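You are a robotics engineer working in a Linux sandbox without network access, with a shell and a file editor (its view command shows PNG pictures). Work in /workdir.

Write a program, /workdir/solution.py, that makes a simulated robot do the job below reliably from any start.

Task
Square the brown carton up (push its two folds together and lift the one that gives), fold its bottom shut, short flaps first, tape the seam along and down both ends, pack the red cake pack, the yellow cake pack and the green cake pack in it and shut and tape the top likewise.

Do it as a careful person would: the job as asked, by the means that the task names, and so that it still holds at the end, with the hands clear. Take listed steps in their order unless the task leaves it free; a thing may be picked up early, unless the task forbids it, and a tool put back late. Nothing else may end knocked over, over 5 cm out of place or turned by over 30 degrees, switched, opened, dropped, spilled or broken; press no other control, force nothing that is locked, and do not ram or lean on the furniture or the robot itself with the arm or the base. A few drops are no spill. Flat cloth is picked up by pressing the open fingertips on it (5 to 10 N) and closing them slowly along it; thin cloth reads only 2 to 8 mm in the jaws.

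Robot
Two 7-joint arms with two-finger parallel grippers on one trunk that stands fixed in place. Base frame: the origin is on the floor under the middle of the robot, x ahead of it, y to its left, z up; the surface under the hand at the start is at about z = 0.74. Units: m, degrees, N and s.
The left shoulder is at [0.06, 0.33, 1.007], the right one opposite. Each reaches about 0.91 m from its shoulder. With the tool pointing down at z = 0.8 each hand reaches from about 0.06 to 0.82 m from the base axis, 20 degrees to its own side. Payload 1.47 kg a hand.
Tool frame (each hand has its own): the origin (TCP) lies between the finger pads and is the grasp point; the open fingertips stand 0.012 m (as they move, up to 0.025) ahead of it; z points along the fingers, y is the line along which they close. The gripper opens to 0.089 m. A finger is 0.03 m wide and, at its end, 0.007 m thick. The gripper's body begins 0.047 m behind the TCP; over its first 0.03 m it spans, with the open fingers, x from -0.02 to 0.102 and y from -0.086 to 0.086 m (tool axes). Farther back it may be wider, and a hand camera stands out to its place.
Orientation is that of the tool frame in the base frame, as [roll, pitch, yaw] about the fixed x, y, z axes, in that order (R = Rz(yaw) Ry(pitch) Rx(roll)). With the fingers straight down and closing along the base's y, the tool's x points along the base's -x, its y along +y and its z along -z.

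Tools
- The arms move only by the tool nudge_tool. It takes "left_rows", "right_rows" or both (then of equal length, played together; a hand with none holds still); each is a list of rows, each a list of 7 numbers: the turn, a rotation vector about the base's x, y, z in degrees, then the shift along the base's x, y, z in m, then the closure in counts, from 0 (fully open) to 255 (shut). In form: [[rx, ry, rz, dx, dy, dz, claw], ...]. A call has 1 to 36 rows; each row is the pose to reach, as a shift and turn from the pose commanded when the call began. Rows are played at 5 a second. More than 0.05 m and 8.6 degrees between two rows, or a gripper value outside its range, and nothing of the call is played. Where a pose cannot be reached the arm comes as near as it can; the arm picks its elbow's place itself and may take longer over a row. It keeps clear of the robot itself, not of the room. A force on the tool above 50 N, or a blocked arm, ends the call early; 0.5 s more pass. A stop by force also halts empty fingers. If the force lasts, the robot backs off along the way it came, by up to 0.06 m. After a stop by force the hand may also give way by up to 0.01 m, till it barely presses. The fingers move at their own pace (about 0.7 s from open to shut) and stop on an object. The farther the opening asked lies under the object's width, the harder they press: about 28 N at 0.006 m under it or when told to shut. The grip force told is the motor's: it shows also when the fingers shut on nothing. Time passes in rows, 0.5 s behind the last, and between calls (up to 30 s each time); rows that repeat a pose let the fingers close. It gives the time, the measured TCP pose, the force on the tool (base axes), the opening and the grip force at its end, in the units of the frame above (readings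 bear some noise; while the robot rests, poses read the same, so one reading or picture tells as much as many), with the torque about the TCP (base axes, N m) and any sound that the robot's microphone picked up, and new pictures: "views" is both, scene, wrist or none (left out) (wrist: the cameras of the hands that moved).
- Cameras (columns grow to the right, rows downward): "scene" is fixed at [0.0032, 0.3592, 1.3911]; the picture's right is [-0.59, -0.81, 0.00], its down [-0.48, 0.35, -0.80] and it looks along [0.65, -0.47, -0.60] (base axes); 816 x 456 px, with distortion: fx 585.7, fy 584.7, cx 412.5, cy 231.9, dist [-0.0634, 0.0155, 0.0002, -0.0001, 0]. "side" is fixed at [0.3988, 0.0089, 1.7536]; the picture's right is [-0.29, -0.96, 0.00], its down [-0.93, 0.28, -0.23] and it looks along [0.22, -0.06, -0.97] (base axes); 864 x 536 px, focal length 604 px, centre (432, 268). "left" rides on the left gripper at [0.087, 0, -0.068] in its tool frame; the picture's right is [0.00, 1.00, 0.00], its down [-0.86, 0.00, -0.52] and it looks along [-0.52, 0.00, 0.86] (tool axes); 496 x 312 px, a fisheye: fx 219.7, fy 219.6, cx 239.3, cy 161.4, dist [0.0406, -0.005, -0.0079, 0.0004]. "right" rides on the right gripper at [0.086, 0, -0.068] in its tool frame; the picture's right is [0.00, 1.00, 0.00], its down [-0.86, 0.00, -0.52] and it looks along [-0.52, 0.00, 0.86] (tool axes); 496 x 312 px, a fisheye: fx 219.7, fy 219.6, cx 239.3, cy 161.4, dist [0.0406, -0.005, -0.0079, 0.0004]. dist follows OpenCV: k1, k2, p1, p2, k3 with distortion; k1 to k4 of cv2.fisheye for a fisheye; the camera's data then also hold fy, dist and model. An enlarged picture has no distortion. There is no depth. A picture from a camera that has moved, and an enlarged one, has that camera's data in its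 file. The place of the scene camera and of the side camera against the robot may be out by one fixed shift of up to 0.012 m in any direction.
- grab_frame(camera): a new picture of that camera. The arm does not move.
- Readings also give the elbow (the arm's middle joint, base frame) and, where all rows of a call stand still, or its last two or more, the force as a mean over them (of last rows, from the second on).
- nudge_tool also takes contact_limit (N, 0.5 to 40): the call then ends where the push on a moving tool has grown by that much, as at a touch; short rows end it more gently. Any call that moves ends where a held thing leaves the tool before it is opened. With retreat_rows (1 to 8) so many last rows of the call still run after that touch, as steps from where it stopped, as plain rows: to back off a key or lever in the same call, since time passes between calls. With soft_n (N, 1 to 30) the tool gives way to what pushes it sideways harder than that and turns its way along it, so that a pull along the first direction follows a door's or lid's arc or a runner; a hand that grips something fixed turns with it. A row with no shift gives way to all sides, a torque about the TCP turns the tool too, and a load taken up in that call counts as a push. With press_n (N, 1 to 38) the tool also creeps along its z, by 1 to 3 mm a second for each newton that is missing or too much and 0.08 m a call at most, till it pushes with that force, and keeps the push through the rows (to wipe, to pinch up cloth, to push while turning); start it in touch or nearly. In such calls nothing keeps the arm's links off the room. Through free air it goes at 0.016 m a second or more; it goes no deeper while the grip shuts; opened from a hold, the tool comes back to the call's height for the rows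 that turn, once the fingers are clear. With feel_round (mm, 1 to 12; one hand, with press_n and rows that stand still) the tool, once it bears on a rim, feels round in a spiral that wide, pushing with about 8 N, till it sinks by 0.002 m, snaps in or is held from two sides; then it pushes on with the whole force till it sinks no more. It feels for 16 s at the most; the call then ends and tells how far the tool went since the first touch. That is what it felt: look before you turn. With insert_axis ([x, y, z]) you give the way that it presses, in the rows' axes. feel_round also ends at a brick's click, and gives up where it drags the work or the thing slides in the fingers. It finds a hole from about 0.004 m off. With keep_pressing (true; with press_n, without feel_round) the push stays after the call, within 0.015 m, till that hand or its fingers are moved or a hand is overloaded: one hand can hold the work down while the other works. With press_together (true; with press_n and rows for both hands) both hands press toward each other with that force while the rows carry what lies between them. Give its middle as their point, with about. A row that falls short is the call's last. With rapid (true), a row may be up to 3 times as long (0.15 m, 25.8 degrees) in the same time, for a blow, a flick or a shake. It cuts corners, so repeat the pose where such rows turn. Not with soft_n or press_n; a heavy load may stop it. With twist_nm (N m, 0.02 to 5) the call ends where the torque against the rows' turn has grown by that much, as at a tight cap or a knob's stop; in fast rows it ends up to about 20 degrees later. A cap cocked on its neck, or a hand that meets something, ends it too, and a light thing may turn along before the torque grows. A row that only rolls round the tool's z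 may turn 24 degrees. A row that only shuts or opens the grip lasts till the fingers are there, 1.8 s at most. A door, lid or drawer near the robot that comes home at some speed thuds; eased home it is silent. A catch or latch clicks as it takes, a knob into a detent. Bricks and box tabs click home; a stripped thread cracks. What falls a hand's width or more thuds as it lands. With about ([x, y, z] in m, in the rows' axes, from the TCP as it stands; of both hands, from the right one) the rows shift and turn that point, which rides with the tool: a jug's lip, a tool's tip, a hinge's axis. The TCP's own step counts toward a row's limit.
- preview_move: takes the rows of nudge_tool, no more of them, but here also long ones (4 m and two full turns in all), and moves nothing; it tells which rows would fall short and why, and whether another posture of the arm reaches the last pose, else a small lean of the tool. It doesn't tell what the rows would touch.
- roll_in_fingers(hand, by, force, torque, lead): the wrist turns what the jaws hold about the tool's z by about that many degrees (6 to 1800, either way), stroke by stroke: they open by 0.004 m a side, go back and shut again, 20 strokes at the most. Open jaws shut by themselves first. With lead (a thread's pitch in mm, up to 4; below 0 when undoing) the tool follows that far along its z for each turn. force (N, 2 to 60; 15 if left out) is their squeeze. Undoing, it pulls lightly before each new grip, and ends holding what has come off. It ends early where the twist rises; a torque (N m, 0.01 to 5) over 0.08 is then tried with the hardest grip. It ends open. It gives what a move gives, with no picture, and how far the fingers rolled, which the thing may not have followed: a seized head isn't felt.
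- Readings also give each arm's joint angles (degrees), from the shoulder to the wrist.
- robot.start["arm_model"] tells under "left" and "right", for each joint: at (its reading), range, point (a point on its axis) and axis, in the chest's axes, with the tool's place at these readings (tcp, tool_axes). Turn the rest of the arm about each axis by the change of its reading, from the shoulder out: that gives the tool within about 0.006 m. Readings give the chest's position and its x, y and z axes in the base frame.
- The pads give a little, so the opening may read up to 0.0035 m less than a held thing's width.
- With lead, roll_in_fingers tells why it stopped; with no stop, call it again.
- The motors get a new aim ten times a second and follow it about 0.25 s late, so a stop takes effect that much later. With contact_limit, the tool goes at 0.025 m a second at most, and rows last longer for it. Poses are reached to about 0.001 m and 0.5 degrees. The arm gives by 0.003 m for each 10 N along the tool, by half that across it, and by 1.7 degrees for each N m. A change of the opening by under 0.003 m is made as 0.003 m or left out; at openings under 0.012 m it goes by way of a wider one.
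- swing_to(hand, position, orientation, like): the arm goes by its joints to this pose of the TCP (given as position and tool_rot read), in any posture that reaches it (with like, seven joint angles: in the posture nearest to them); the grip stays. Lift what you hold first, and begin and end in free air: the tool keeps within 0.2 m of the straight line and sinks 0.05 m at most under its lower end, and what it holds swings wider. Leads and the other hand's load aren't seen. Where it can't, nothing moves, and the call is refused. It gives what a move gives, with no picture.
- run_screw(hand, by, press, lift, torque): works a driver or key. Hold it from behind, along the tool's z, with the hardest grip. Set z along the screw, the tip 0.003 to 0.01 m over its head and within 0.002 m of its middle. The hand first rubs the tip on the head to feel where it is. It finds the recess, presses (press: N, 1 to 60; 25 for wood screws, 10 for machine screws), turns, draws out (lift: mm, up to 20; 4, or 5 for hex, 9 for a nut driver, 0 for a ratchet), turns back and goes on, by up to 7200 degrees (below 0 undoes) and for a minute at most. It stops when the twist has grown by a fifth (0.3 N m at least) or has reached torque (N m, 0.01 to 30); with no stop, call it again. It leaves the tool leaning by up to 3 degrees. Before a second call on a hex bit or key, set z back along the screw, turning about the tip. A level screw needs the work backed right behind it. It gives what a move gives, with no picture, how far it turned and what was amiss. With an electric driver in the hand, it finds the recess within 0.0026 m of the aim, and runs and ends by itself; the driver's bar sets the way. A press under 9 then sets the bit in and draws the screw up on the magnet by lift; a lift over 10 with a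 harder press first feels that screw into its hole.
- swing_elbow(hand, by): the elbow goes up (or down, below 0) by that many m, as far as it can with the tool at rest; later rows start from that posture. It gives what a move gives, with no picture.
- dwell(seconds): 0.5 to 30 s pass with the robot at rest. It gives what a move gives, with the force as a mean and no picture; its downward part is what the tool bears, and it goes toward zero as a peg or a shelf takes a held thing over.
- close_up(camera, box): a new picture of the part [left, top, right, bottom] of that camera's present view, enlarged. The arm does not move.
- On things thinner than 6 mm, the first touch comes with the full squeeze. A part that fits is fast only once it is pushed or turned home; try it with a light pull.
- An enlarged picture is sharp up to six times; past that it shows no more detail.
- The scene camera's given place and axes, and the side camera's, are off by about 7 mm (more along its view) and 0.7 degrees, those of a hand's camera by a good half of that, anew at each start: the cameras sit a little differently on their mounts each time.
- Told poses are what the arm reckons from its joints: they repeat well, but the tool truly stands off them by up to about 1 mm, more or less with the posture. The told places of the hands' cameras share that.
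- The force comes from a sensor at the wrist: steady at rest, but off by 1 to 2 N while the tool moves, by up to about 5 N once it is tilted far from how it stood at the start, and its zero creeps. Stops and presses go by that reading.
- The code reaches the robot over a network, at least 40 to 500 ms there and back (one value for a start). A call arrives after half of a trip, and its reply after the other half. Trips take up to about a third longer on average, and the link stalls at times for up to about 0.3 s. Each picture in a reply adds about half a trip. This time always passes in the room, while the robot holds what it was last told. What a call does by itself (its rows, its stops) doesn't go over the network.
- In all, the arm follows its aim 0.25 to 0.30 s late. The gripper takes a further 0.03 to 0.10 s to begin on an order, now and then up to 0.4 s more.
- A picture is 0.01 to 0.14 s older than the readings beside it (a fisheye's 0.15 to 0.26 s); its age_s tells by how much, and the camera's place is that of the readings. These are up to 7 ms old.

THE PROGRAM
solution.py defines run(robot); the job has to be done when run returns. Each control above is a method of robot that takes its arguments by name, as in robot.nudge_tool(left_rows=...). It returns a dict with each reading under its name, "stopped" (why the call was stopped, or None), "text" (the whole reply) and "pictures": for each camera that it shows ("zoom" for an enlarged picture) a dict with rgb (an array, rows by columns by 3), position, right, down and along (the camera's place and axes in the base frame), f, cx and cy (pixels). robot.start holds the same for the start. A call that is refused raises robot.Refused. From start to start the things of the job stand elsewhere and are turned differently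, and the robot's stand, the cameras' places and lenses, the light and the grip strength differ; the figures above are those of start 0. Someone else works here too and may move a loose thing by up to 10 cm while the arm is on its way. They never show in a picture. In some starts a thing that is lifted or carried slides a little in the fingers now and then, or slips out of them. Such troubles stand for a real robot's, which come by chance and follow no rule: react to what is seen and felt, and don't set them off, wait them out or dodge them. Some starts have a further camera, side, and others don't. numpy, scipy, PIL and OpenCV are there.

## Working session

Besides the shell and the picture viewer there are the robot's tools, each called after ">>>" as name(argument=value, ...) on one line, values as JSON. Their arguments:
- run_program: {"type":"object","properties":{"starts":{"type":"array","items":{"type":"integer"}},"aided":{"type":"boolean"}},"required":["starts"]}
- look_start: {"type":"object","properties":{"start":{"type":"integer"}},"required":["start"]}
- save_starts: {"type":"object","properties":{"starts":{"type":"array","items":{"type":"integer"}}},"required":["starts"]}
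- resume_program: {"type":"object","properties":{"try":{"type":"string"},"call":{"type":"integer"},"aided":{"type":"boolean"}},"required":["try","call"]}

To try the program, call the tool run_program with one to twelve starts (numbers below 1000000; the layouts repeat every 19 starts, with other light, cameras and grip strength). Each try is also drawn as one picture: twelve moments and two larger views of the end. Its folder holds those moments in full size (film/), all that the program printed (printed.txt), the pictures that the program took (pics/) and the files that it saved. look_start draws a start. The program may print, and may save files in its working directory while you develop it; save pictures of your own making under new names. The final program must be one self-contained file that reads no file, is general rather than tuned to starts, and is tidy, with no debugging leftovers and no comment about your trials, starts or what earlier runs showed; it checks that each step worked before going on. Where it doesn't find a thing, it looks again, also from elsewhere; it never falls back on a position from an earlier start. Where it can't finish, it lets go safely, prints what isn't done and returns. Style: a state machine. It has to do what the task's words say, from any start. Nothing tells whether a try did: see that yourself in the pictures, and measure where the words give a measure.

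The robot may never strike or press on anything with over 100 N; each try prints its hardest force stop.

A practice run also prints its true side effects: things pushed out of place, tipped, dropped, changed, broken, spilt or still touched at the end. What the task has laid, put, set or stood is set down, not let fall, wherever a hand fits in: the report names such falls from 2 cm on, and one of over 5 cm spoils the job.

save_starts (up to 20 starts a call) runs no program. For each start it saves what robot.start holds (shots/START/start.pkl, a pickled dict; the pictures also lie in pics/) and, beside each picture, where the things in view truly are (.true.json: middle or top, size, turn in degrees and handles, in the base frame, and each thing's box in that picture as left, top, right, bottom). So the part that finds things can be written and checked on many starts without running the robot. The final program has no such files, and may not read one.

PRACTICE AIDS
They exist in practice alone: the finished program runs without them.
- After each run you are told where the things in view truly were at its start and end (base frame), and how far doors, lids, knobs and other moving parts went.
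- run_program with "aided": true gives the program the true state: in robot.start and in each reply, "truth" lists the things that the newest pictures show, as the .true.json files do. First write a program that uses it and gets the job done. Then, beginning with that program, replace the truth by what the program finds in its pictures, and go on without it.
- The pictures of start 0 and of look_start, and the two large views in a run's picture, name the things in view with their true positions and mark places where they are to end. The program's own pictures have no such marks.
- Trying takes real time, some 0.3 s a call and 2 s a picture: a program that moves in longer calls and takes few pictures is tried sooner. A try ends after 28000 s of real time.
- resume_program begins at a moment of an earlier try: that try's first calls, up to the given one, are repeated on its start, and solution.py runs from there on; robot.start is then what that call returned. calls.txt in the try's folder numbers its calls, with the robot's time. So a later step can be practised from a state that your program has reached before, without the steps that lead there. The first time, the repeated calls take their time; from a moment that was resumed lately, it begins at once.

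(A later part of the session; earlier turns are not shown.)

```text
truly, at the start (base frame, m): brown carton middle [0.571, -0.102, 0.742], turned -77.0 degrees; red cake pack middle [0.478, 0.113, 0.759], turned 86.0 degrees; brown carton inside top [0.533, -0.111, 0.823], turned -77.0 degrees; yellow cake pack middle [0.572, 0.182, 0.759], turned -105.0 degrees; green cake pack middle [0.756, 0.142, 0.759], turned -121.0 degrees; brown carton left bottom flap middle [0.485, -0.096, 0.748], turned to 0.0 degrees (shut 90.0, open 0.0); brown carton front bottom flap middle [0.487, -0.122, 0.742], turned to 0.0 degrees (shut 90.0, open 0.0); brown carton back bottom flap middle [0.523, -0.277, 0.751], turned to 0.0 degrees (shut 90.0, open 0.0); brown carton left wall middle [0.565, -0.078, 0.748], turned to 2.0 degrees (shut 90.0, open 0.0); brown carton back wall middle [0.607, -0.258, 0.751], turned to 178.0 degrees (shut 90.0, open 0.0); brown carton left top flap middle [0.646, -0.059, 0.748], turned to 0.0 degrees (shut 90.0, open 0.0); brown carton front top flap middle [0.655, -0.083, 0.742], turned to 0.0 degrees (shut 90.0, open 0.0); brown carton back top flap middle [0.691, -0.238, 0.751], turned to 0.0 degrees (shut 90.0, open 0.0)
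truly, at the end (base frame, m): brown carton middle [0.501, -0.285, 0.866], turned -96.0 degrees; red cake pack middle [0.466, 0.113, 0.759], turned 92.0 degrees; brown carton inside top [0.582, -0.293, 0.906], turned -96.0 degrees; yellow cake pack middle [0.585, 0.214, 0.759], turned -113.0 degrees; green cake pack middle [0.756, 0.143, 0.759], turned -121.0 degrees; brown carton right bottom flap middle [0.577, -0.362, 0.908], turned to 90.0 degrees (shut 90.0, open 0.0); brown carton right wall middle [0.572, -0.402, 0.866], turned to 87.6 degrees (shut 90.0, open 0.0); brown carton front bottom flap middle [0.542, -0.289, 0.912], turned to 90.2 degrees (shut 90.0, open 0.0); brown carton back bottom flap middle [0.623, -0.303, 0.912], turned to 90.3 degrees (shut 90.0, open 0.0); brown carton right top flap middle [0.572, -0.402, 0.784], turned to 0.4 degrees (shut 90.0, open 0.0); brown carton back wall middle [0.663, -0.307, 0.866], turned to 92.4 degrees (shut 90.0, open 0.0); brown carton left bottom flap middle [0.587, -0.23, 0.908], turned to 90.0 degrees (shut 90.0, open 0.0); brown carton front top flap middle [0.502, -0.285, 0.78], turned to 1.2 degrees (shut 90.0, open 0.0); brown carton back top flap middle [0.664, -0.307, 0.78], turned to -0.7 degrees (shut 90.0, open 0.0); blue tape gun middle [0.752, -0.49, 0.769], turned 19.0 degrees; brown carton left wall middle [0.593, -0.19, 0.866], turned to 87.6 degrees (shut 90.0, open 0.0)
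truly, parts that move: brown carton left bottom flap turns from 90 (shut) to 0 (open) degrees: 0 at the start, 0 to 121 on the way, 90 at the end; brown carton front bottom flap turns from 90 (shut) to 0 (open) degrees: 0 at the start, 0 to 90.3 on the way, 90.2 at the end; brown carton back bottom flap turns from 90 (shut) to 0 (open) degrees: 0 at the start, 0 to 90.3 on the way, 90.3 at the end; brown carton left wall turns from 90 (shut) to 0 (open) degrees: 2 at the start, 2 to 135 on the way, 87.6 at the end; brown carton back wall turns from 90 (shut) to 0 (open) degrees: 178 at the start, 45 to 178 on the way, 92.4 at the end; brown carton left top flap turns from 90 (shut) to 0 (open) degrees: 0 at the start, -0.2 to 0 on the way, -0.2 at the end; brown carton front top flap turns from 90 (shut) to 0 (open) degrees: 0 at the start, -0.3 to 2.6 on the way, 1.2 at the end; brown carton back top flap turns from 90 (shut) to 0 (open) degrees: 0 at the start, -0.9 to 3.6 on the way, -0.7 at the end

start 234: the program ran to its end; ended at 693 s after 322 calls; force stops 0; side effects: none; picture: runs/069_start234/film.png
truly, at the start (base frame, m): brown carton middle [0.6, -0.111, 0.742], turned -108.0 degrees; red cake pack middle [0.495, 0.092, 0.759], turned 39.0 degrees; brown carton inside top [0.562, -0.099, 0.823], turned -108.0 degrees; yellow cake pack middle [0.634, 0.156, 0.759], turned -106.0 degrees; green cake pack middle [0.749, 0.103, 0.759], turned -96.0 degrees; brown carton back bottom flap middle [0.467, -0.236, 0.751], turned to 0.0 degrees (shut 90.0, open 0.0); brown carton right bottom flap middle [0.463, -0.261, 0.745], turned to -0.0 degrees (shut 90.0, open 0.0); brown carton back wall middle [0.549, -0.263, 0.751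], turned to 178.0 degrees (shut 90.0, open 0.0); brown carton right wall middle [0.541, -0.287, 0.745], turned to 2.0 degrees (shut 90.0, open 0.0); brown carton front bottom flap middle [0.518, -0.084, 0.742], turned to 0.0 degrees (shut 90.0, open 0.0); brown carton left bottom flap middle [0.529, -0.061, 0.748], turned to 0.0 degrees (shut 90.0, open 0.0); brown carton back top flap middle [0.631, -0.29, 0.751], turned to 0.0 degrees (shut 90.0, open 0.0); brown carton right top flap middle [0.62, -0.313, 0.745], turned to -0.0 degrees (shut 90.0, open 0.0); brown carton left wall middle [0.607, -0.087, 0.748], turned to 2.0 degrees (shut 90.0, open 0.0); brown carton front top flap middle [0.682, -0.138, 0.742], turned to 0.0 degrees (shut 90.0, open 0.0); brown carton left top flap middle [0.686, -0.113, 0.748], turned to 0.0 degrees (shut 90.0, open 0.0)
truly, at the end (base frame, m): brown carton middle [0.459, -0.161, 0.866], turned -72.0 degrees; red cake pack middle [0.495, 0.092, 0.759], turned 39.0 degrees; brown carton inside top [0.537, -0.136, 0.906], turned -72.0 degrees; yellow cake pack middle [0.634, 0.156, 0.759], turned -106.0 degrees; green cake pack middle [0.749, 0.103, 0.759], turned -96.0 degrees; brown carton left bottom flap middle [0.517, -0.073, 0.91], turned to 87.5 degrees (shut 90.0, open 0.0); brown carton front bottom flap middle [0.49, -0.151, 0.937], turned to 52.8 degrees (shut 90.0, open 0.0); brown carton back bottom flap middle [0.584, -0.121, 0.937], turned to 52.7 degrees (shut 90.0, open 0.0); brown carton left wall middle [0.504, -0.034, 0.866], turned to 89.7 degrees (shut 90.0, open 0.0); brown carton right bottom flap middle [0.557, -0.199, 0.91], turned to 87.5 degrees (shut 90.0, open 0.0); brown carton back wall middle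 [0.615, -0.112, 0.866], turned to 90.3 degrees (shut 90.0, open 0.0); brown carton left top flap middle [0.505, -0.034, 0.784], turned to -0.0 degrees (shut 90.0, open 0.0); brown carton right wall middle [0.569, -0.238, 0.866], turned to 89.7 degrees (shut 90.0, open 0.0); brown carton front top flap middle [0.46, -0.16, 0.78], turned to 2.0 degrees (shut 90.0, open 0.0); brown carton back top flap middle [0.614, -0.112, 0.78], turned to 1.2 degrees (shut 90.0, open 0.0); brown carton right top flap middle [0.569, -0.238, 0.784], turned to 0.0 degrees (shut 90.0, open 0.0)
truly, parts that move: brown carton back bottom flap turns from 90 (shut) to 0 (open) degrees: 0 at the start, 0 to 90.3 on the way, 52.7 at the end; brown carton right bottom flap turns from 90 (shut) to 0 (open) degrees: -0 at the start, -0 to 121.4 on the way, 87.5 at the end; brown carton back wall turns from 90 (shut) to 0 (open) degrees: 178 at the start, 45 to 178 on the way, 90.3 at the end; brown carton right wall turns from 90 (shut) to 0 (open) degrees: 2 at the start, 2 to 135 on the way, 89.7 at the end; brown carton front bottom flap turns from 90 (shut) to 0 (open) degrees: 0 at the start, 0 to 90.3 on the way, 52.8 at the end; brown carton left bottom flap turns from 90 (shut) to 0 (open) degrees: 0 at the start, 0 to 123.2 on the way, 87.5 at the end; brown carton back top flap turns from 90 (shut) to 0 (open) degrees: 0 at the start, 0 to 2.4 on the way, 1.2 at the end; brown carton right top flap turns from 90 (shut) to 0 (open) degrees: -0 at the start, -0 to -0 on the way, 0 at the end

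start 237: the program ran to its end; ended at 2198 s after 900 calls; force stops 0; side effects: order gun is still touched; picture: runs/069_start237/film.png
truly, at the start (base frame, m): red cake pack middle [0.452, 0.172, 0.759], turned -117.0 degrees; brown carton inside top [0.651, -0.047, 0.823], turned -88.0 degrees; yellow cake pack middle [0.597, 0.147, 0.759], turned 83.0 degrees; green cake pack middle [0.678, 0.295, 0.759], turned 162.0 degrees; brown carton front bottom flap middle [0.604, -0.049, 0.742], turned to 0.0 degrees (shut 90.0, open 0.0); brown carton back bottom flap middle [0.61, -0.209, 0.751], turned to 0.0 degrees (shut 90.0, open 0.0); brown carton left bottom flap middle [0.607, -0.024, 0.748], turned to 0.0 degrees (shut 90.0, open 0.0); brown carton right bottom flap middle [0.615, -0.234, 0.745], turned to -0.0 degrees (shut 90.0, open 0.0); brown carton left wall middle [0.689, -0.021, 0.748], turned to 2.0 degrees (shut 90.0, open 0.0); brown carton back wall middle [0.696, -0.206, 0.751], turned to 178.0 degrees (shut 90.0, open 0.0); brown carton right wall middle [0.697, -0.231, 0.745], turned to 2.0 degrees (shut 90.0, open 0.0); brown carton left top flap middle [0.772, -0.018, 0.748], turned to 0.0 degrees (shut 90.0, open 0.0); brown carton front top flap middle [0.777, -0.043, 0.742], turned to 0.0 degrees (shut 90.0, open 0.0); brown carton back top flap middle [0.783, -0.203, 0.751], turned to 0.0 degrees (shut 90.0, open 0.0); brown carton right top flap middle [0.78, -0.228, 0.745], turned to -0.0 degrees (shut 90.0, open 0.0)
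truly, at the end (base frame, m): brown carton middle [0.401, -0.138, 0.866], turned -73.0 degrees; red cake pack middle [0.46, 0.186, 0.759], turned -132.0 degrees; brown carton inside top [0.479, -0.115, 0.906], turned -73.0 degrees; yellow cake pack middle [0.597, 0.147, 0.759], turned 83.0 degrees; green cake pack middle [0.678, 0.295, 0.759], turned 162.0 degrees; brown carton left bottom flap middle [0.46, -0.051, 0.908], turned to 90.0 degrees (shut 90.0, open 0.0); brown carton front bottom flap middle [0.44, -0.126, 0.912], turned to 90.3 degrees (shut 90.0, open 0.0); brown carton back bottom flap middle [0.519, -0.103, 0.912], turned to 90.3 degrees (shut 90.0, open 0.0); brown carton right bottom flap middle [0.498, -0.178, 0.908], turned to 90.0 degrees (shut 90.0, open 0.0); brown carton left wall middle [0.449, -0.012, 0.866], turned to 89.9 degrees (shut 90.0, open 0.0); brown carton back wall middle [0.557, -0.091, 0.866], turned to 90.1 degrees (shut 90.0, open 0.0); brown carton right wall middle [0.51, -0.217, 0.866], turned to 89.9 degrees (shut 90.0, open 0.0); brown carton left top flap middle [0.449, -0.012, 0.784], turned to 0.1 degrees (shut 90.0, open 0.0); brown carton front top flap middle [0.401, -0.138, 0.78], turned to 0.3 degrees (shut 90.0, open 0.0); brown carton back top flap middle [0.557, -0.092, 0.78], turned to 1.0 degrees (shut 90.0, open 0.0); brown carton right top flap middle [0.509, -0.216, 0.784], turned to 1.1 degrees (shut 90.0, open 0.0)
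truly, parts that move: brown carton front bottom flap turns from 90 (shut) to 0 (open) degrees: 0 at the start, 0 to 90.3 on the way, 90.3 at the end; brown carton back bottom flap turns from 90 (shut) to 0 (open) degrees: 0 at the start, 0 to 90.3 on the way, 90.3 at the end; brown carton left bottom flap turns from 90 (shut) to 0 (open) degrees: 0 at the start, 0 to 125.2 on the way, 90 at the end; brown carton right bottom flap turns from 90 (shut) to 0 (open) degrees: -0 at the start, -0.1 to 119.4 on the way, 90 at the end; brown carton left wall turns from 90 (shut) to 0 (open) degrees: 2 at the start, 2 to 135 on the way, 89.9 at the end; brown carton back wall turns from 90 (shut) to 0 (open) degrees: 178 at the start, 45 to 178 on the way, 90.1 at the end; brown carton right wall turns from 90 (shut) to 0 (open) degrees: 2 at the start, 2 to 135 on the way, 89.9 at the end; brown carton left top flap turns from 90 (shut) to 0 (open) degrees: 0 at the start, 0 to 0.1 on the way, 0.1 at the end

start 239: the program ran to its end; ended at 2491 s after 1085 calls; force stops 0; side effects: none; picture: runs/069_start239/film.png
truly, at the start (base frame, m): brown carton middle [0.516, -0.253, 0.742], turned -75.0 degrees; red cake pack middle [0.475, 0.22, 0.759], turned -20.0 degrees; brown carton inside top [0.478, -0.263, 0.823], turned -75.0 degrees; yellow cake pack middle [0.634, -0.013, 0.759], turned -73.0 degrees; green cake pack middle [0.425, -0.033, 0.759], turned -165.0 degrees; brown carton left bottom flap middle [0.43, -0.249, 0.748], turned to 0.0 degrees (shut 90.0, open 0.0); brown carton front bottom flap middle [0.433, -0.274, 0.742], turned to 0.0 degrees (shut 90.0, open 0.0); brown carton left wall middle [0.51, -0.228, 0.748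], turned to 2.0 degrees (shut 90.0, open 0.0); brown carton left top flap middle [0.59, -0.208, 0.748], turned to 0.0 degrees (shut 90.0, open 0.0); brown carton front top flap middle [0.6, -0.231, 0.742], turned to 0.0 degrees (shut 90.0, open 0.0); brown carton back bottom flap middle [0.473, -0.429, 0.751], turned to 0.0 degrees (shut 90.0, open 0.0); brown carton back wall middle [0.556, -0.407, 0.751], turned to 178.0 degrees (shut 90.0, open 0.0); brown carton right bottom flap middle [0.483, -0.452, 0.745], turned to -0.0 degrees (shut 90.0, open 0.0); brown carton right wall middle [0.563, -0.432, 0.745], turned to 2.0 degrees (shut 90.0, open 0.0); brown carton back top flap middle [0.64, -0.386, 0.751], turned to 0.0 degrees (shut 90.0, open 0.0); brown carton right top flap middle [0.643, -0.411, 0.745], turned to -0.0 degrees (shut 90.0, open 0.0)
truly, at the end (base frame, m): brown carton middle [0.426, -0.165, 0.866], turned -65.0 degrees; red cake pack middle [0.467, 0.209, 0.759], turned -29.0 degrees; brown carton inside top [0.501, -0.13, 0.906], turned -65.0 degrees; yellow cake pack middle [0.672, 0.201, 0.759], turned -79.0 degrees; green cake pack middle [0.426, 0.074, 0.759], turned -158.0 degrees; brown carton left wall middle [0.456, -0.033, 0.866], turned to 89.9 degrees (shut 90.0, open 0.0); brown carton left bottom flap middle [0.473, -0.07, 0.908], turned to 90.0 degrees (shut 90.0, open 0.0); blue tape gun middle [0.541, 0.279, 0.769], turned -55.0 degrees; brown carton front bottom flap middle [0.463, -0.147, 0.912], turned to 90.2 degrees (shut 90.0, open 0.0); brown carton left top flap middle [0.456, -0.034, 0.784], turned to 1.4 degrees (shut 90.0, open 0.0); brown carton back bottom flap middle [0.538, -0.113, 0.912], turned to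 90.3 degrees (shut 90.0, open 0.0); brown carton back wall middle [0.575, -0.096, 0.866], turned to 90.1 degrees (shut 90.0, open 0.0); brown carton right bottom flap middle [0.529, -0.19, 0.908], turned to 90.0 degrees (shut 90.0, open 0.0); brown carton front top flap middle [0.427, -0.165, 0.78], turned to 0.1 degrees (shut 90.0, open 0.0); brown carton back top flap middle [0.574, -0.096, 0.78], turned to 1.5 degrees (shut 90.0, open 0.0)
truly, parts that move: brown carton left bottom flap turns from 90 (shut) to 0 (open) degrees: 0 at the start, 0 to 122.6 on the way, 90 at the end; brown carton front bottom flap turns from 90 (shut) to 0 (open) degrees: 0 at the start, 0 to 90.3 on the way, 90.2 at the end; brown carton left wall turns from 90 (shut) to 0 (open) degrees: 2 at the start, 2 to 135 on the way, 89.9 at the end; brown carton left top flap turns from 90 (shut) to 0 (open) degrees: 0 at the start, 0 to 1.4 on the way, 1.4 at the end; brown carton front top flap turns from 90 (shut) to 0 (open) degrees: 0 at the start, -1.1 to 6.8 on the way, 0.1 at the end; brown carton back bottom flap turns from 90 (shut) to 0 (open) degrees: 0 at the start, 0 to 90.3 on the way, 90.3 at the end; brown carton back wall turns from 90 (shut) to 0 (open) degrees: 178 at the start, 45 to 178 on the way, 90.1 at the end; brown carton right bottom flap turns from 90 (shut) to 0 (open) degrees: -0 at the start, -0 to 122.1 on the way, 90 at the end

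start 241: the program ran to its end; ended at 762 s after 359 calls; force stops 0; side effects: none; picture: runs/069_start241/film.png
truly, at the start (base frame, m): brown carton middle [0.678, -0.198, 0.742], turned -76.0 degrees; red cake pack middle [0.493, 0.042, 0.759], turned 147.0 degrees; brown carton inside top [0.639, -0.207, 0.823], turned -76.0 degrees; yellow cake pack middle [0.661, 0.105, 0.759], turned -113.0 degrees; green cake pack middle [0.806, 0.07, 0.759], turned 41.0 degrees; brown carton back bottom flap middle [0.632, -0.373, 0.751], turned to 0.0 degrees (shut 90.0, open 0.0); brown carton front bottom flap middle [0.594, -0.218, 0.742], turned to 0.0 degrees (shut 90.0, open 0.0); brown carton back wall middle [0.716, -0.353, 0.751], turned to 178.0 degrees (shut 90.0, open 0.0); brown carton left bottom flap middle [0.592, -0.193, 0.748], turned to 0.0 degrees (shut 90.0, open 0.0); brown carton left wall middle [0.672, -0.173, 0.748], turned to 2.0 degrees (shut 90.0, open 0.0); brown carton back top flap middle [0.799, -0.332, 0.751], turned to 0.0 degrees (shut 90.0, open 0.0); blue tape gun middle [0.673, -0.569, 0.769], turned 1.0 degrees; brown carton front top flap middle [0.761, -0.177, 0.742], turned to 0.0 degrees (shut 90.0, open 0.0); brown carton left top flap middle [0.752, -0.154, 0.748], turned to 0.0 degrees (shut 90.0, open 0.0)
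truly, at the end (base frame, m): brown carton middle [0.445, -0.122, 0.866], turned -66.0 degrees; red cake pack middle [0.501, 0.096, 0.759], turned 128.0 degrees; brown carton inside top [0.519, -0.088, 0.906], turned -66.0 degrees; yellow cake pack middle [0.587, 0.151, 0.759], turned -119.0 degrees; green cake pack middle [0.806, 0.07, 0.759], turned 41.0 degrees; brown carton front bottom flap middle [0.474, -0.109, 0.937], turned to 52.8 degrees (shut 90.0, open 0.0); brown carton left bottom flap middle [0.492, -0.03, 0.909], turned to 88.5 degrees (shut 90.0, open 0.0); brown carton back bottom flap middle [0.566, -0.072, 0.937], turned to 52.8 degrees (shut 90.0, open 0.0); blue tape gun middle [0.642, -0.447, 0.789], turned 91.0 degrees; brown carton right bottom flap middle [0.548, -0.15, 0.909], turned to 88.5 degrees (shut 90.0, open 0.0); brown carton left wall middle [0.477, 0.007, 0.866], turned to 88.4 degrees (shut 90.0, open 0.0); brown carton right wall middle [0.564, -0.188, 0.866], turned to 88.4 degrees (shut 90.0, open 0.0); brown carton back wall middle [0.596, -0.059, 0.866], turned to 91.6 degrees (shut 90.0, open 0.0); brown carton front top flap middle [0.446, -0.121, 0.78], turned to 1.4 degrees (shut 90.0, open 0.0); brown carton right top flap middle [0.563, -0.187, 0.784], turned to 1.4 degrees (shut 90.0, open 0.0); brown carton left top flap middle [0.477, 0.006, 0.784], turned to 1.5 degrees (shut 90.0, open 0.0)
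truly, parts that move: brown carton back bottom flap turns from 90 (shut) to 0 (open) degrees: 0 at the start, 0 to 90.3 on the way, 52.8 at the end; brown carton front bottom flap turns from 90 (shut) to 0 (open) degrees: 0 at the start, 0 to 90.3 on the way, 52.8 at the end; brown carton back wall turns from 90 (shut) to 0 (open) degrees: 178 at the start, 45 to 178 on the way, 91.6 at the end; brown carton left bottom flap turns from 90 (shut) to 0 (open) degrees: 0 at the start, 0 to 123.5 on the way, 88.5 at the end; brown carton left wall turns from 90 (shut) to 0 (open) degrees: 2 at the start, 2 to 135 on the way, 88.4 at the end; brown carton back top flap turns from 90 (shut) to 0 (open) degrees: 0 at the start, 0 to 3.1 on the way, 1.4 at the end; brown carton front top flap turns from 90 (shut) to 0 (open) degrees: 0 at the start, -0.5 to 2.7 on the way, 1.4 at the end; brown carton left top flap turns from 90 (shut) to 0 (open) degrees: 0 at the start, 0 to 1.5 on the way, 1.5 at the end

start 242: the program ran to its end; ended at 3024 s after 1383 calls; force stops 0; side effects: order gun on the floor; picture: runs/069_start242/film.png
truly, at the start (base frame, m): brown carton middle [0.646, -0.049, 0.742], turned -98.0 degrees; red cake pack middle [0.542, 0.239, 0.759], turned -134.0 degrees; brown carton inside top [0.606, -0.043, 0.823], turned -98.0 degrees; yellow cake pack middle [0.683, 0.209, 0.759], turned -100.0 degrees; green cake pack middle [0.882, 0.217, 0.759], turned -105.0 degrees; brown carton front bottom flap middle [0.56, -0.037, 0.742], turned to 0.0 degrees (shut 90.0, open 0.0); brown carton back bottom flap middle [0.538, -0.195, 0.751], turned to 0.0 degrees (shut 90.0, open 0.0); brown carton left bottom flap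 middle [0.567, -0.013, 0.748], turned to 0.0 degrees (shut 90.0, open 0.0); brown carton left wall middle [0.649, -0.024, 0.748], turned to 2.0 degrees (shut 90.0, open 0.0); brown carton back wall middle [0.623, -0.207, 0.751], turned to 178.0 degrees (shut 90.0, open 0.0); brown carton left top flap middle [0.731, -0.036, 0.748], turned to 0.0 degrees (shut 90.0, open 0.0); brown carton front top flap middle [0.731, -0.061, 0.742], turned to 0.0 degrees (shut 90.0, open 0.0); brown carton back top flap middle [0.708, -0.219, 0.751], turned to 0.0 degrees (shut 90.0, open 0.0)
truly, at the end (base frame, m): brown carton middle [0.661, -0.075, 0.787], turned -72.0 degrees; red cake pack middle [0.609, -0.172, 0.766], turned -162.0 degrees; brown carton inside top [0.583, -0.1, 0.748], turned -72.0 degrees; yellow cake pack middle [0.561, -0.026, 0.766], turned -162.0 degrees; green cake pack middle [0.584, -0.1, 0.766], turned -162.0 degrees; brown carton back top flap middle [0.536, -0.115, 0.858], turned to 52.6 degrees (shut 90.0, open 0.0); brown carton front top flap middle [0.63, -0.085, 0.858], turned to 52.6 degrees (shut 90.0, open 0.0); brown carton left top flap middle [0.563, -0.037, 0.831], turned to 87.4 degrees (shut 90.0, open 0.0); brown carton right top flap middle [0.603, -0.163, 0.831], turned to 87.4 degrees (shut 90.0, open 0.0); brown carton back wall middle [0.505, -0.125, 0.787], turned to 90.2 degrees (shut 90.0, open 0.0); brown carton left wall middle [0.55, 0.002, 0.787], turned to 89.8 degrees (shut 90.0, open 0.0); brown carton back bottom flap middle [0.544, -0.113, 0.742], turned to 90.0 degrees (shut 90.0, open 0.0); brown carton left bottom flap middle [0.563, -0.037, 0.745], turned to 89.7 degrees (shut 90.0, open 0.0)
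truly, parts that move: brown carton front bottom flap turns from 90 (shut) to 0 (open) degrees: 0 at the start, 0 to 90.3 on the way, 90 at the end; brown carton back bottom flap turns from 90 (shut) to 0 (open) degrees: 0 at the start, 0 to 90.3 on the way, 90 at the end; brown carton left bottom flap turns from 90 (shut) to 0 (open) degrees: 0 at the start, 0 to 121.7 on the way, 89.7 at the end; brown carton left wall turns from 90 (shut) to 0 (open) degrees: 2 at the start, 2 to 135 on the way, 89.8 at the end; brown carton back wall turns from 90 (shut) to 0 (open) degrees: 178 at the start, 45 to 178 on the way, 90.2 at the end; brown carton left top flap turns from 90 (shut) to 0 (open) degrees: 0 at the start, 0 to 115.2 on the way, 87.4 at the end; brown carton front top flap turns from 90 (shut) to 0 (open) degrees: 0 at the start, -56.4 to 90.3 on the way, 52.6 at the end; brown carton back top flap turns from 90 (shut) to 0 (open) degrees: 0 at the start, -35.6 to 90.3 on the way, 52.6 at the end

start 244: the program ran to its end; ended at 639 s after 291 calls; force stops 0; side effects: none; picture: runs/069_start244/film.png
truly, at the start (base frame, m): brown carton middle [0.618, -0.069, 0.742], turned -78.0 degrees; red cake pack middle [0.495, 0.146, 0.759], turned 55.0 degrees; brown carton inside top [0.579, -0.077, 0.823], turned -78.0 degrees; yellow cake pack middle [0.64, 0.224, 0.759], turned -105.0 degrees; green cake pack middle [0.778, 0.148, 0.759], turned 38.0 degrees; brown carton back bottom flap middle [0.567, -0.243, 0.751], turned to 0.0 degrees (shut 90.0, open 0.0); brown carton front bottom flap middle [0.534, -0.087, 0.742], turned to 0.0 degrees (shut 90.0, open 0.0); brown carton left bottom flap middle [0.532, -0.062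, 0.748], turned to 0.0 degrees (shut 90.0, open 0.0); brown carton right bottom flap middle [0.577, -0.267, 0.745], turned to -0.0 degrees (shut 90.0, open 0.0); brown carton back wall middle [0.652, -0.225, 0.751], turned to 178.0 degrees (shut 90.0, open 0.0); brown carton left wall middle [0.613, -0.044, 0.748], turned to 2.0 degrees (shut 90.0, open 0.0); brown carton right wall middle [0.657, -0.25, 0.745], turned to 2.0 degrees (shut 90.0, open 0.0); brown carton left top flap middle [0.693, -0.027, 0.748], turned to 0.0 degrees (shut 90.0, open 0.0); brown carton back top flap middle [0.736, -0.207, 0.751], turned to 0.0 degrees (shut 90.0, open 0.0); brown carton front top flap middle [0.703, -0.051, 0.742], turned to 0.0 degrees (shut 90.0, open 0.0); brown carton right top flap middle [0.738, -0.232, 0.745], turned to -0.0 degrees (shut 90.0, open 0.0)
truly, at the end (base frame, m): brown carton middle [0.413, -0.159, 0.866], turned -75.0 degrees; red cake pack middle [0.495, 0.146, 0.759], turned 55.0 degrees; brown carton inside top [0.492, -0.138, 0.906], turned -75.0 degrees; yellow cake pack middle [0.64, 0.224, 0.759], turned -105.0 degrees; green cake pack middle [0.778, 0.148, 0.759], turned 38.0 degrees; brown carton left bottom flap middle [0.476, -0.075, 0.91], turned to 87.7 degrees (shut 90.0, open 0.0); brown carton front bottom flap middle [0.445, -0.15, 0.937], turned to 52.8 degrees (shut 90.0, open 0.0); brown carton back bottom flap middle [0.541, -0.127, 0.937], turned to 52.5 degrees (shut 90.0, open 0.0); brown carton left wall middle [0.466, -0.035, 0.866], turned to 89.4 degrees (shut 90.0, open 0.0); brown carton right bottom flap middle [0.51, -0.203, 0.91], turned to 87.7 degrees (shut 90.0, open 0.0); brown carton back wall middle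 [0.572, -0.119, 0.866], turned to 90.6 degrees (shut 90.0, open 0.0); brown carton left top flap middle [0.466, -0.035, 0.784], turned to -0.0 degrees (shut 90.0, open 0.0); brown carton right wall middle [0.52, -0.242, 0.866], turned to 89.4 degrees (shut 90.0, open 0.0); brown carton front top flap middle [0.414, -0.158, 0.78], turned to 1.5 degrees (shut 90.0, open 0.0); brown carton back top flap middle [0.571, -0.119, 0.78], turned to 1.0 degrees (shut 90.0, open 0.0); blue tape gun middle [0.562, -0.529, 0.769], turned -30.0 degrees
truly, parts that move: brown carton back bottom flap turns from 90 (shut) to 0 (open) degrees: 0 at the start, 0 to 90.3 on the way, 52.5 at the end; brown carton front bottom flap turns from 90 (shut) to 0 (open) degrees: 0 at the start, 0 to 90.3 on the way, 52.8 at the end; brown carton left bottom flap turns from 90 (shut) to 0 (open) degrees: 0 at the start, 0 to 126.2 on the way, 87.7 at the end; brown carton right bottom flap turns from 90 (shut) to 0 (open) degrees: -0 at the start, -0.1 to 118.5 on the way, 87.7 at the end; brown carton back wall turns from 90 (shut) to 0 (open) degrees: 178 at the start, 45 to 178 on the way, 90.6 at the end; brown carton left wall turns from 90 (shut) to 0 (open) degrees: 2 at the start, 2 to 135 on the way, 89.4 at the end; brown carton right wall turns from 90 (shut) to 0 (open) degrees: 2 at the start, 2 to 135 on the way, 89.4 at the end; brown carton left top flap turns from 90 (shut) to 0 (open) degrees: 0 at the start, 0 to 0 on the way, -0 at the end

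start 245: the program ran to its end; ended at 690 s after 305 calls; force stops 0; side effects: none; picture: runs/069_start245/film.png
truly, at the start (base frame, m): brown carton middle [0.381, -0.052, 0.742], turned -71.0 degrees; red cake pack middle [0.34, 0.148, 0.759], turned -81.0 degrees; brown carton inside top [0.344, -0.065, 0.823], turned -71.0 degrees; yellow cake pack middle [0.519, 0.142, 0.759], turned 78.0 degrees; green cake pack middle [0.641, 0.214, 0.759], turned -120.0 degrees; brown carton back top flap middle [0.515, -0.175, 0.751], turned to 0.0 degrees (shut 90.0, open 0.0); brown carton back wall middle [0.434, -0.203, 0.751], turned to 178.0 degrees (shut 90.0, open 0.0); brown carton left top flap middle [0.451, -0.001, 0.748], turned to 0.0 degrees (shut 90.0, open 0.0); brown carton front top flap middle [0.463, -0.024, 0.742], turned to 0.0 degrees (shut 90.0, open 0.0); brown carton left wall middle [0.373, -0.028, 0.748], turned to 2.0 degrees (shut 90.0, open 0.0); brown carton right wall middle [0.442, -0.227, 0.745], turned to 2.0 degrees (shut 90.0, open 0.0); brown carton back bottom flap middle [0.352, -0.231, 0.751], turned to 0.0 degrees (shut 90.0, open 0.0); brown carton left bottom flap middle [0.295, -0.055, 0.748], turned to 0.0 degrees (shut 90.0, open 0.0); brown carton front bottom flap middle [0.3, -0.08, 0.742], turned to 0.0 degrees (shut 90.0, open 0.0); brown carton right bottom flap middle [0.364, -0.254, 0.745], turned to -0.0 degrees (shut 90.0, open 0.0); leaflet middle [0.832, -0.082, 0.873], turned -88.0 degrees
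truly, at the end (base frame, m): brown carton middle [0.403, -0.125, 0.866], turned -60.0 degrees; red cake pack middle [0.34, 0.148, 0.759], turned -81.0 degrees; brown carton inside top [0.474, -0.084, 0.906], turned -60.0 degrees; yellow cake pack middle [0.519, 0.142, 0.759], turned 78.0 degrees; green cake pack middle [0.641, 0.214, 0.759], turned -120.0 degrees; blue tape gun middle [0.491, -0.395, 0.767], turned 37.0 degrees; brown carton right wall middle [0.529, -0.178, 0.866], turned to 88.2 degrees (shut 90.0, open 0.0); brown carton right bottom flap middle [0.509, -0.143, 0.909], turned to 88.7 degrees (shut 90.0, open 0.0); brown carton front bottom flap middle [0.431, -0.109, 0.937], turned to 52.9 degrees (shut 90.0, open 0.0); brown carton right top flap middle [0.528, -0.178, 0.784], turned to 1.2 degrees (shut 90.0, open 0.0); brown carton back bottom flap middle [0.519, -0.063, 0.937], turned to 52.8 degrees (shut 90.0, open 0.0); brown carton front top flap middle [0.404, -0.124, 0.78], turned to 1.2 degrees (shut 90.0, open 0.0); brown carton left bottom flap middle [0.441, -0.029, 0.909], turned to 88.7 degrees (shut 90.0, open 0.0)
truly, parts that move: brown carton back top flap turns from 90 (shut) to 0 (open) degrees: 0 at the start, 0 to 2.3 on the way, 1.4 at the end; brown carton back wall turns from 90 (shut) to 0 (open) degrees: 178 at the start, 45 to 178 on the way, 91.8 at the end; brown carton left top flap turns from 90 (shut) to 0 (open) degrees: 0 at the start, 0 to 0 on the way, 0 at the end; brown carton front top flap turns from 90 (shut) to 0 (open) degrees: 0 at the start, -0.3 to 8.6 on the way, 1.2 at the end; brown carton left wall turns from 90 (shut) to 0 (open) degrees: 2 at the start, 2 to 135 on the way, 88.2 at the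 end; brown carton right wall turns from 90 (shut) to 0 (open) degrees: 2 at the start, 2 to 135 on the way, 88.2 at the end; brown carton back bottom flap turns from 90 (shut) to 0 (open) degrees: 0 at the start, 0 to 90.3 on the way, 52.8 at the end; brown carton left bottom flap turns from 90 (shut) to 0 (open) degrees: 0 at the start, 0 to 122.8 on the way, 88.7 at the end

start 248: the program ran to its end; ended at 1797 s after 884 calls; force stops 0; side effects: order gun on the floor; picture: runs/069_start248/film.png
truly, at the start (base frame, m): red cake pack middle [0.536, 0.259, 0.759], turned -130.0 degrees; brown carton inside top [0.492, -0.083, 0.823], turned -103.0 degrees; yellow cake pack middle [0.485, 0.116, 0.759], turned -160.0 degrees; green cake pack middle [0.713, 0.077, 0.759], turned -153.0 degrees; brown carton back bottom flap middle [0.41, -0.228, 0.751], turned to 0.0 degrees (shut 90.0, open 0.0); brown carton right bottom flap middle [0.408, -0.253, 0.745], turned to -0.0 degrees (shut 90.0, open 0.0); brown carton back wall middle [0.494, -0.248, 0.751], turned to 178.0 degrees (shut 90.0, open 0.0); brown carton right wall middle [0.488, -0.272, 0.745], turned to 2.0 degrees (shut 90.0, open 0.0); brown carton front bottom flap middle [0.446, -0.072, 0.742], turned to 0.0 degrees (shut 90.0, open 0.0); brown carton left bottom flap middle [0.456, -0.049, 0.748], turned to 0.0 degrees (shut 90.0, open 0.0); brown carton left wall middle [0.536, -0.068, 0.748], turned to 2.0 degrees (shut 90.0, open 0.0); brown carton back top flap middle [0.578, -0.267, 0.751], turned to 0.0 degrees (shut 90.0, open 0.0); brown carton right top flap middle [0.568, -0.291, 0.745], turned to -0.0 degrees (shut 90.0, open 0.0); brown carton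 front top flap middle [0.614, -0.112, 0.742], turned to 0.0 degrees (shut 90.0, open 0.0); brown carton left top flap middle [0.616, -0.087, 0.748], turned to 0.0 degrees (shut 90.0, open 0.0)
truly, at the end (base frame, m): brown carton middle [0.418, -0.137, 0.866], turned -72.0 degrees; red cake pack middle [0.56, 0.258, 0.759], turned -128.0 degrees; brown carton inside top [0.496, -0.112, 0.906], turned -72.0 degrees; yellow cake pack middle [0.486, 0.113, 0.759], turned -160.0 degrees; green cake pack middle [0.713, 0.077, 0.759], turned -153.0 degrees; brown carton left bottom flap middle [0.475, -0.052, 0.908], turned to 90.0 degrees (shut 90.0, open 0.0); brown carton left wall middle [0.464, -0.012, 0.866], turned to 88.4 degrees (shut 90.0, open 0.0); brown carton front bottom flap middle [0.457, -0.125, 0.912], turned to 90.2 degrees (shut 90.0, open 0.0); brown carton back bottom flap middle [0.536, -0.104, 0.912], turned to 90.3 degrees (shut 90.0, open 0.0); brown carton right bottom flap middle [0.518, -0.177, 0.908], turned to 90.0 degrees (shut 90.0, open 0.0); brown carton left top flap middle [0.464, -0.012, 0.784], turned to -0.0 degrees (shut 90.0, open 0.0); brown carton back wall middle [0.575, -0.091, 0.866], turned to 91.6 degrees (shut 90.0, open 0.0); brown carton back top flap middle [0.574, -0.091, 0.78], turned to 1.0 degrees (shut 90.0, open 0.0); brown carton right wall middle [0.529, -0.216, 0.866], turned to 88.4 degrees (shut 90.0, open 0.0)
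truly, parts that move: brown carton back bottom flap turns from 90 (shut) to 0 (open) degrees: 0 at the start, 0 to 90.3 on the way, 90.3 at the end; brown carton right bottom flap turns from 90 (shut) to 0 (open) degrees: -0 at the start, -0 to 122.5 on the way, 90 at the end; brown carton back wall turns from 90 (shut) to 0 (open) degrees: 178 at the start, 45 to 178 on the way, 91.6 at the end; brown carton right wall turns from 90 (shut) to 0 (open) degrees: 2 at the start, 2 to 135 on the way, 88.4 at the end; brown carton front bottom flap turns from 90 (shut) to 0 (open) degrees: 0 at the start, 0 to 90.3 on the way, 90.2 at the end; brown carton left bottom flap turns from 90 (shut) to 0 (open) degrees: 0 at the start, 0 to 120.5 on the way, 90 at the end; brown carton left wall turns from 90 (shut) to 0 (open) degrees: 2 at the start, 2 to 135 on the way, 88.4 at the end; brown carton back top flap turns from 90 (shut) to 0 (open) degrees: 0 at the start, 0 to 3.2 on the way, 1 at the end
```

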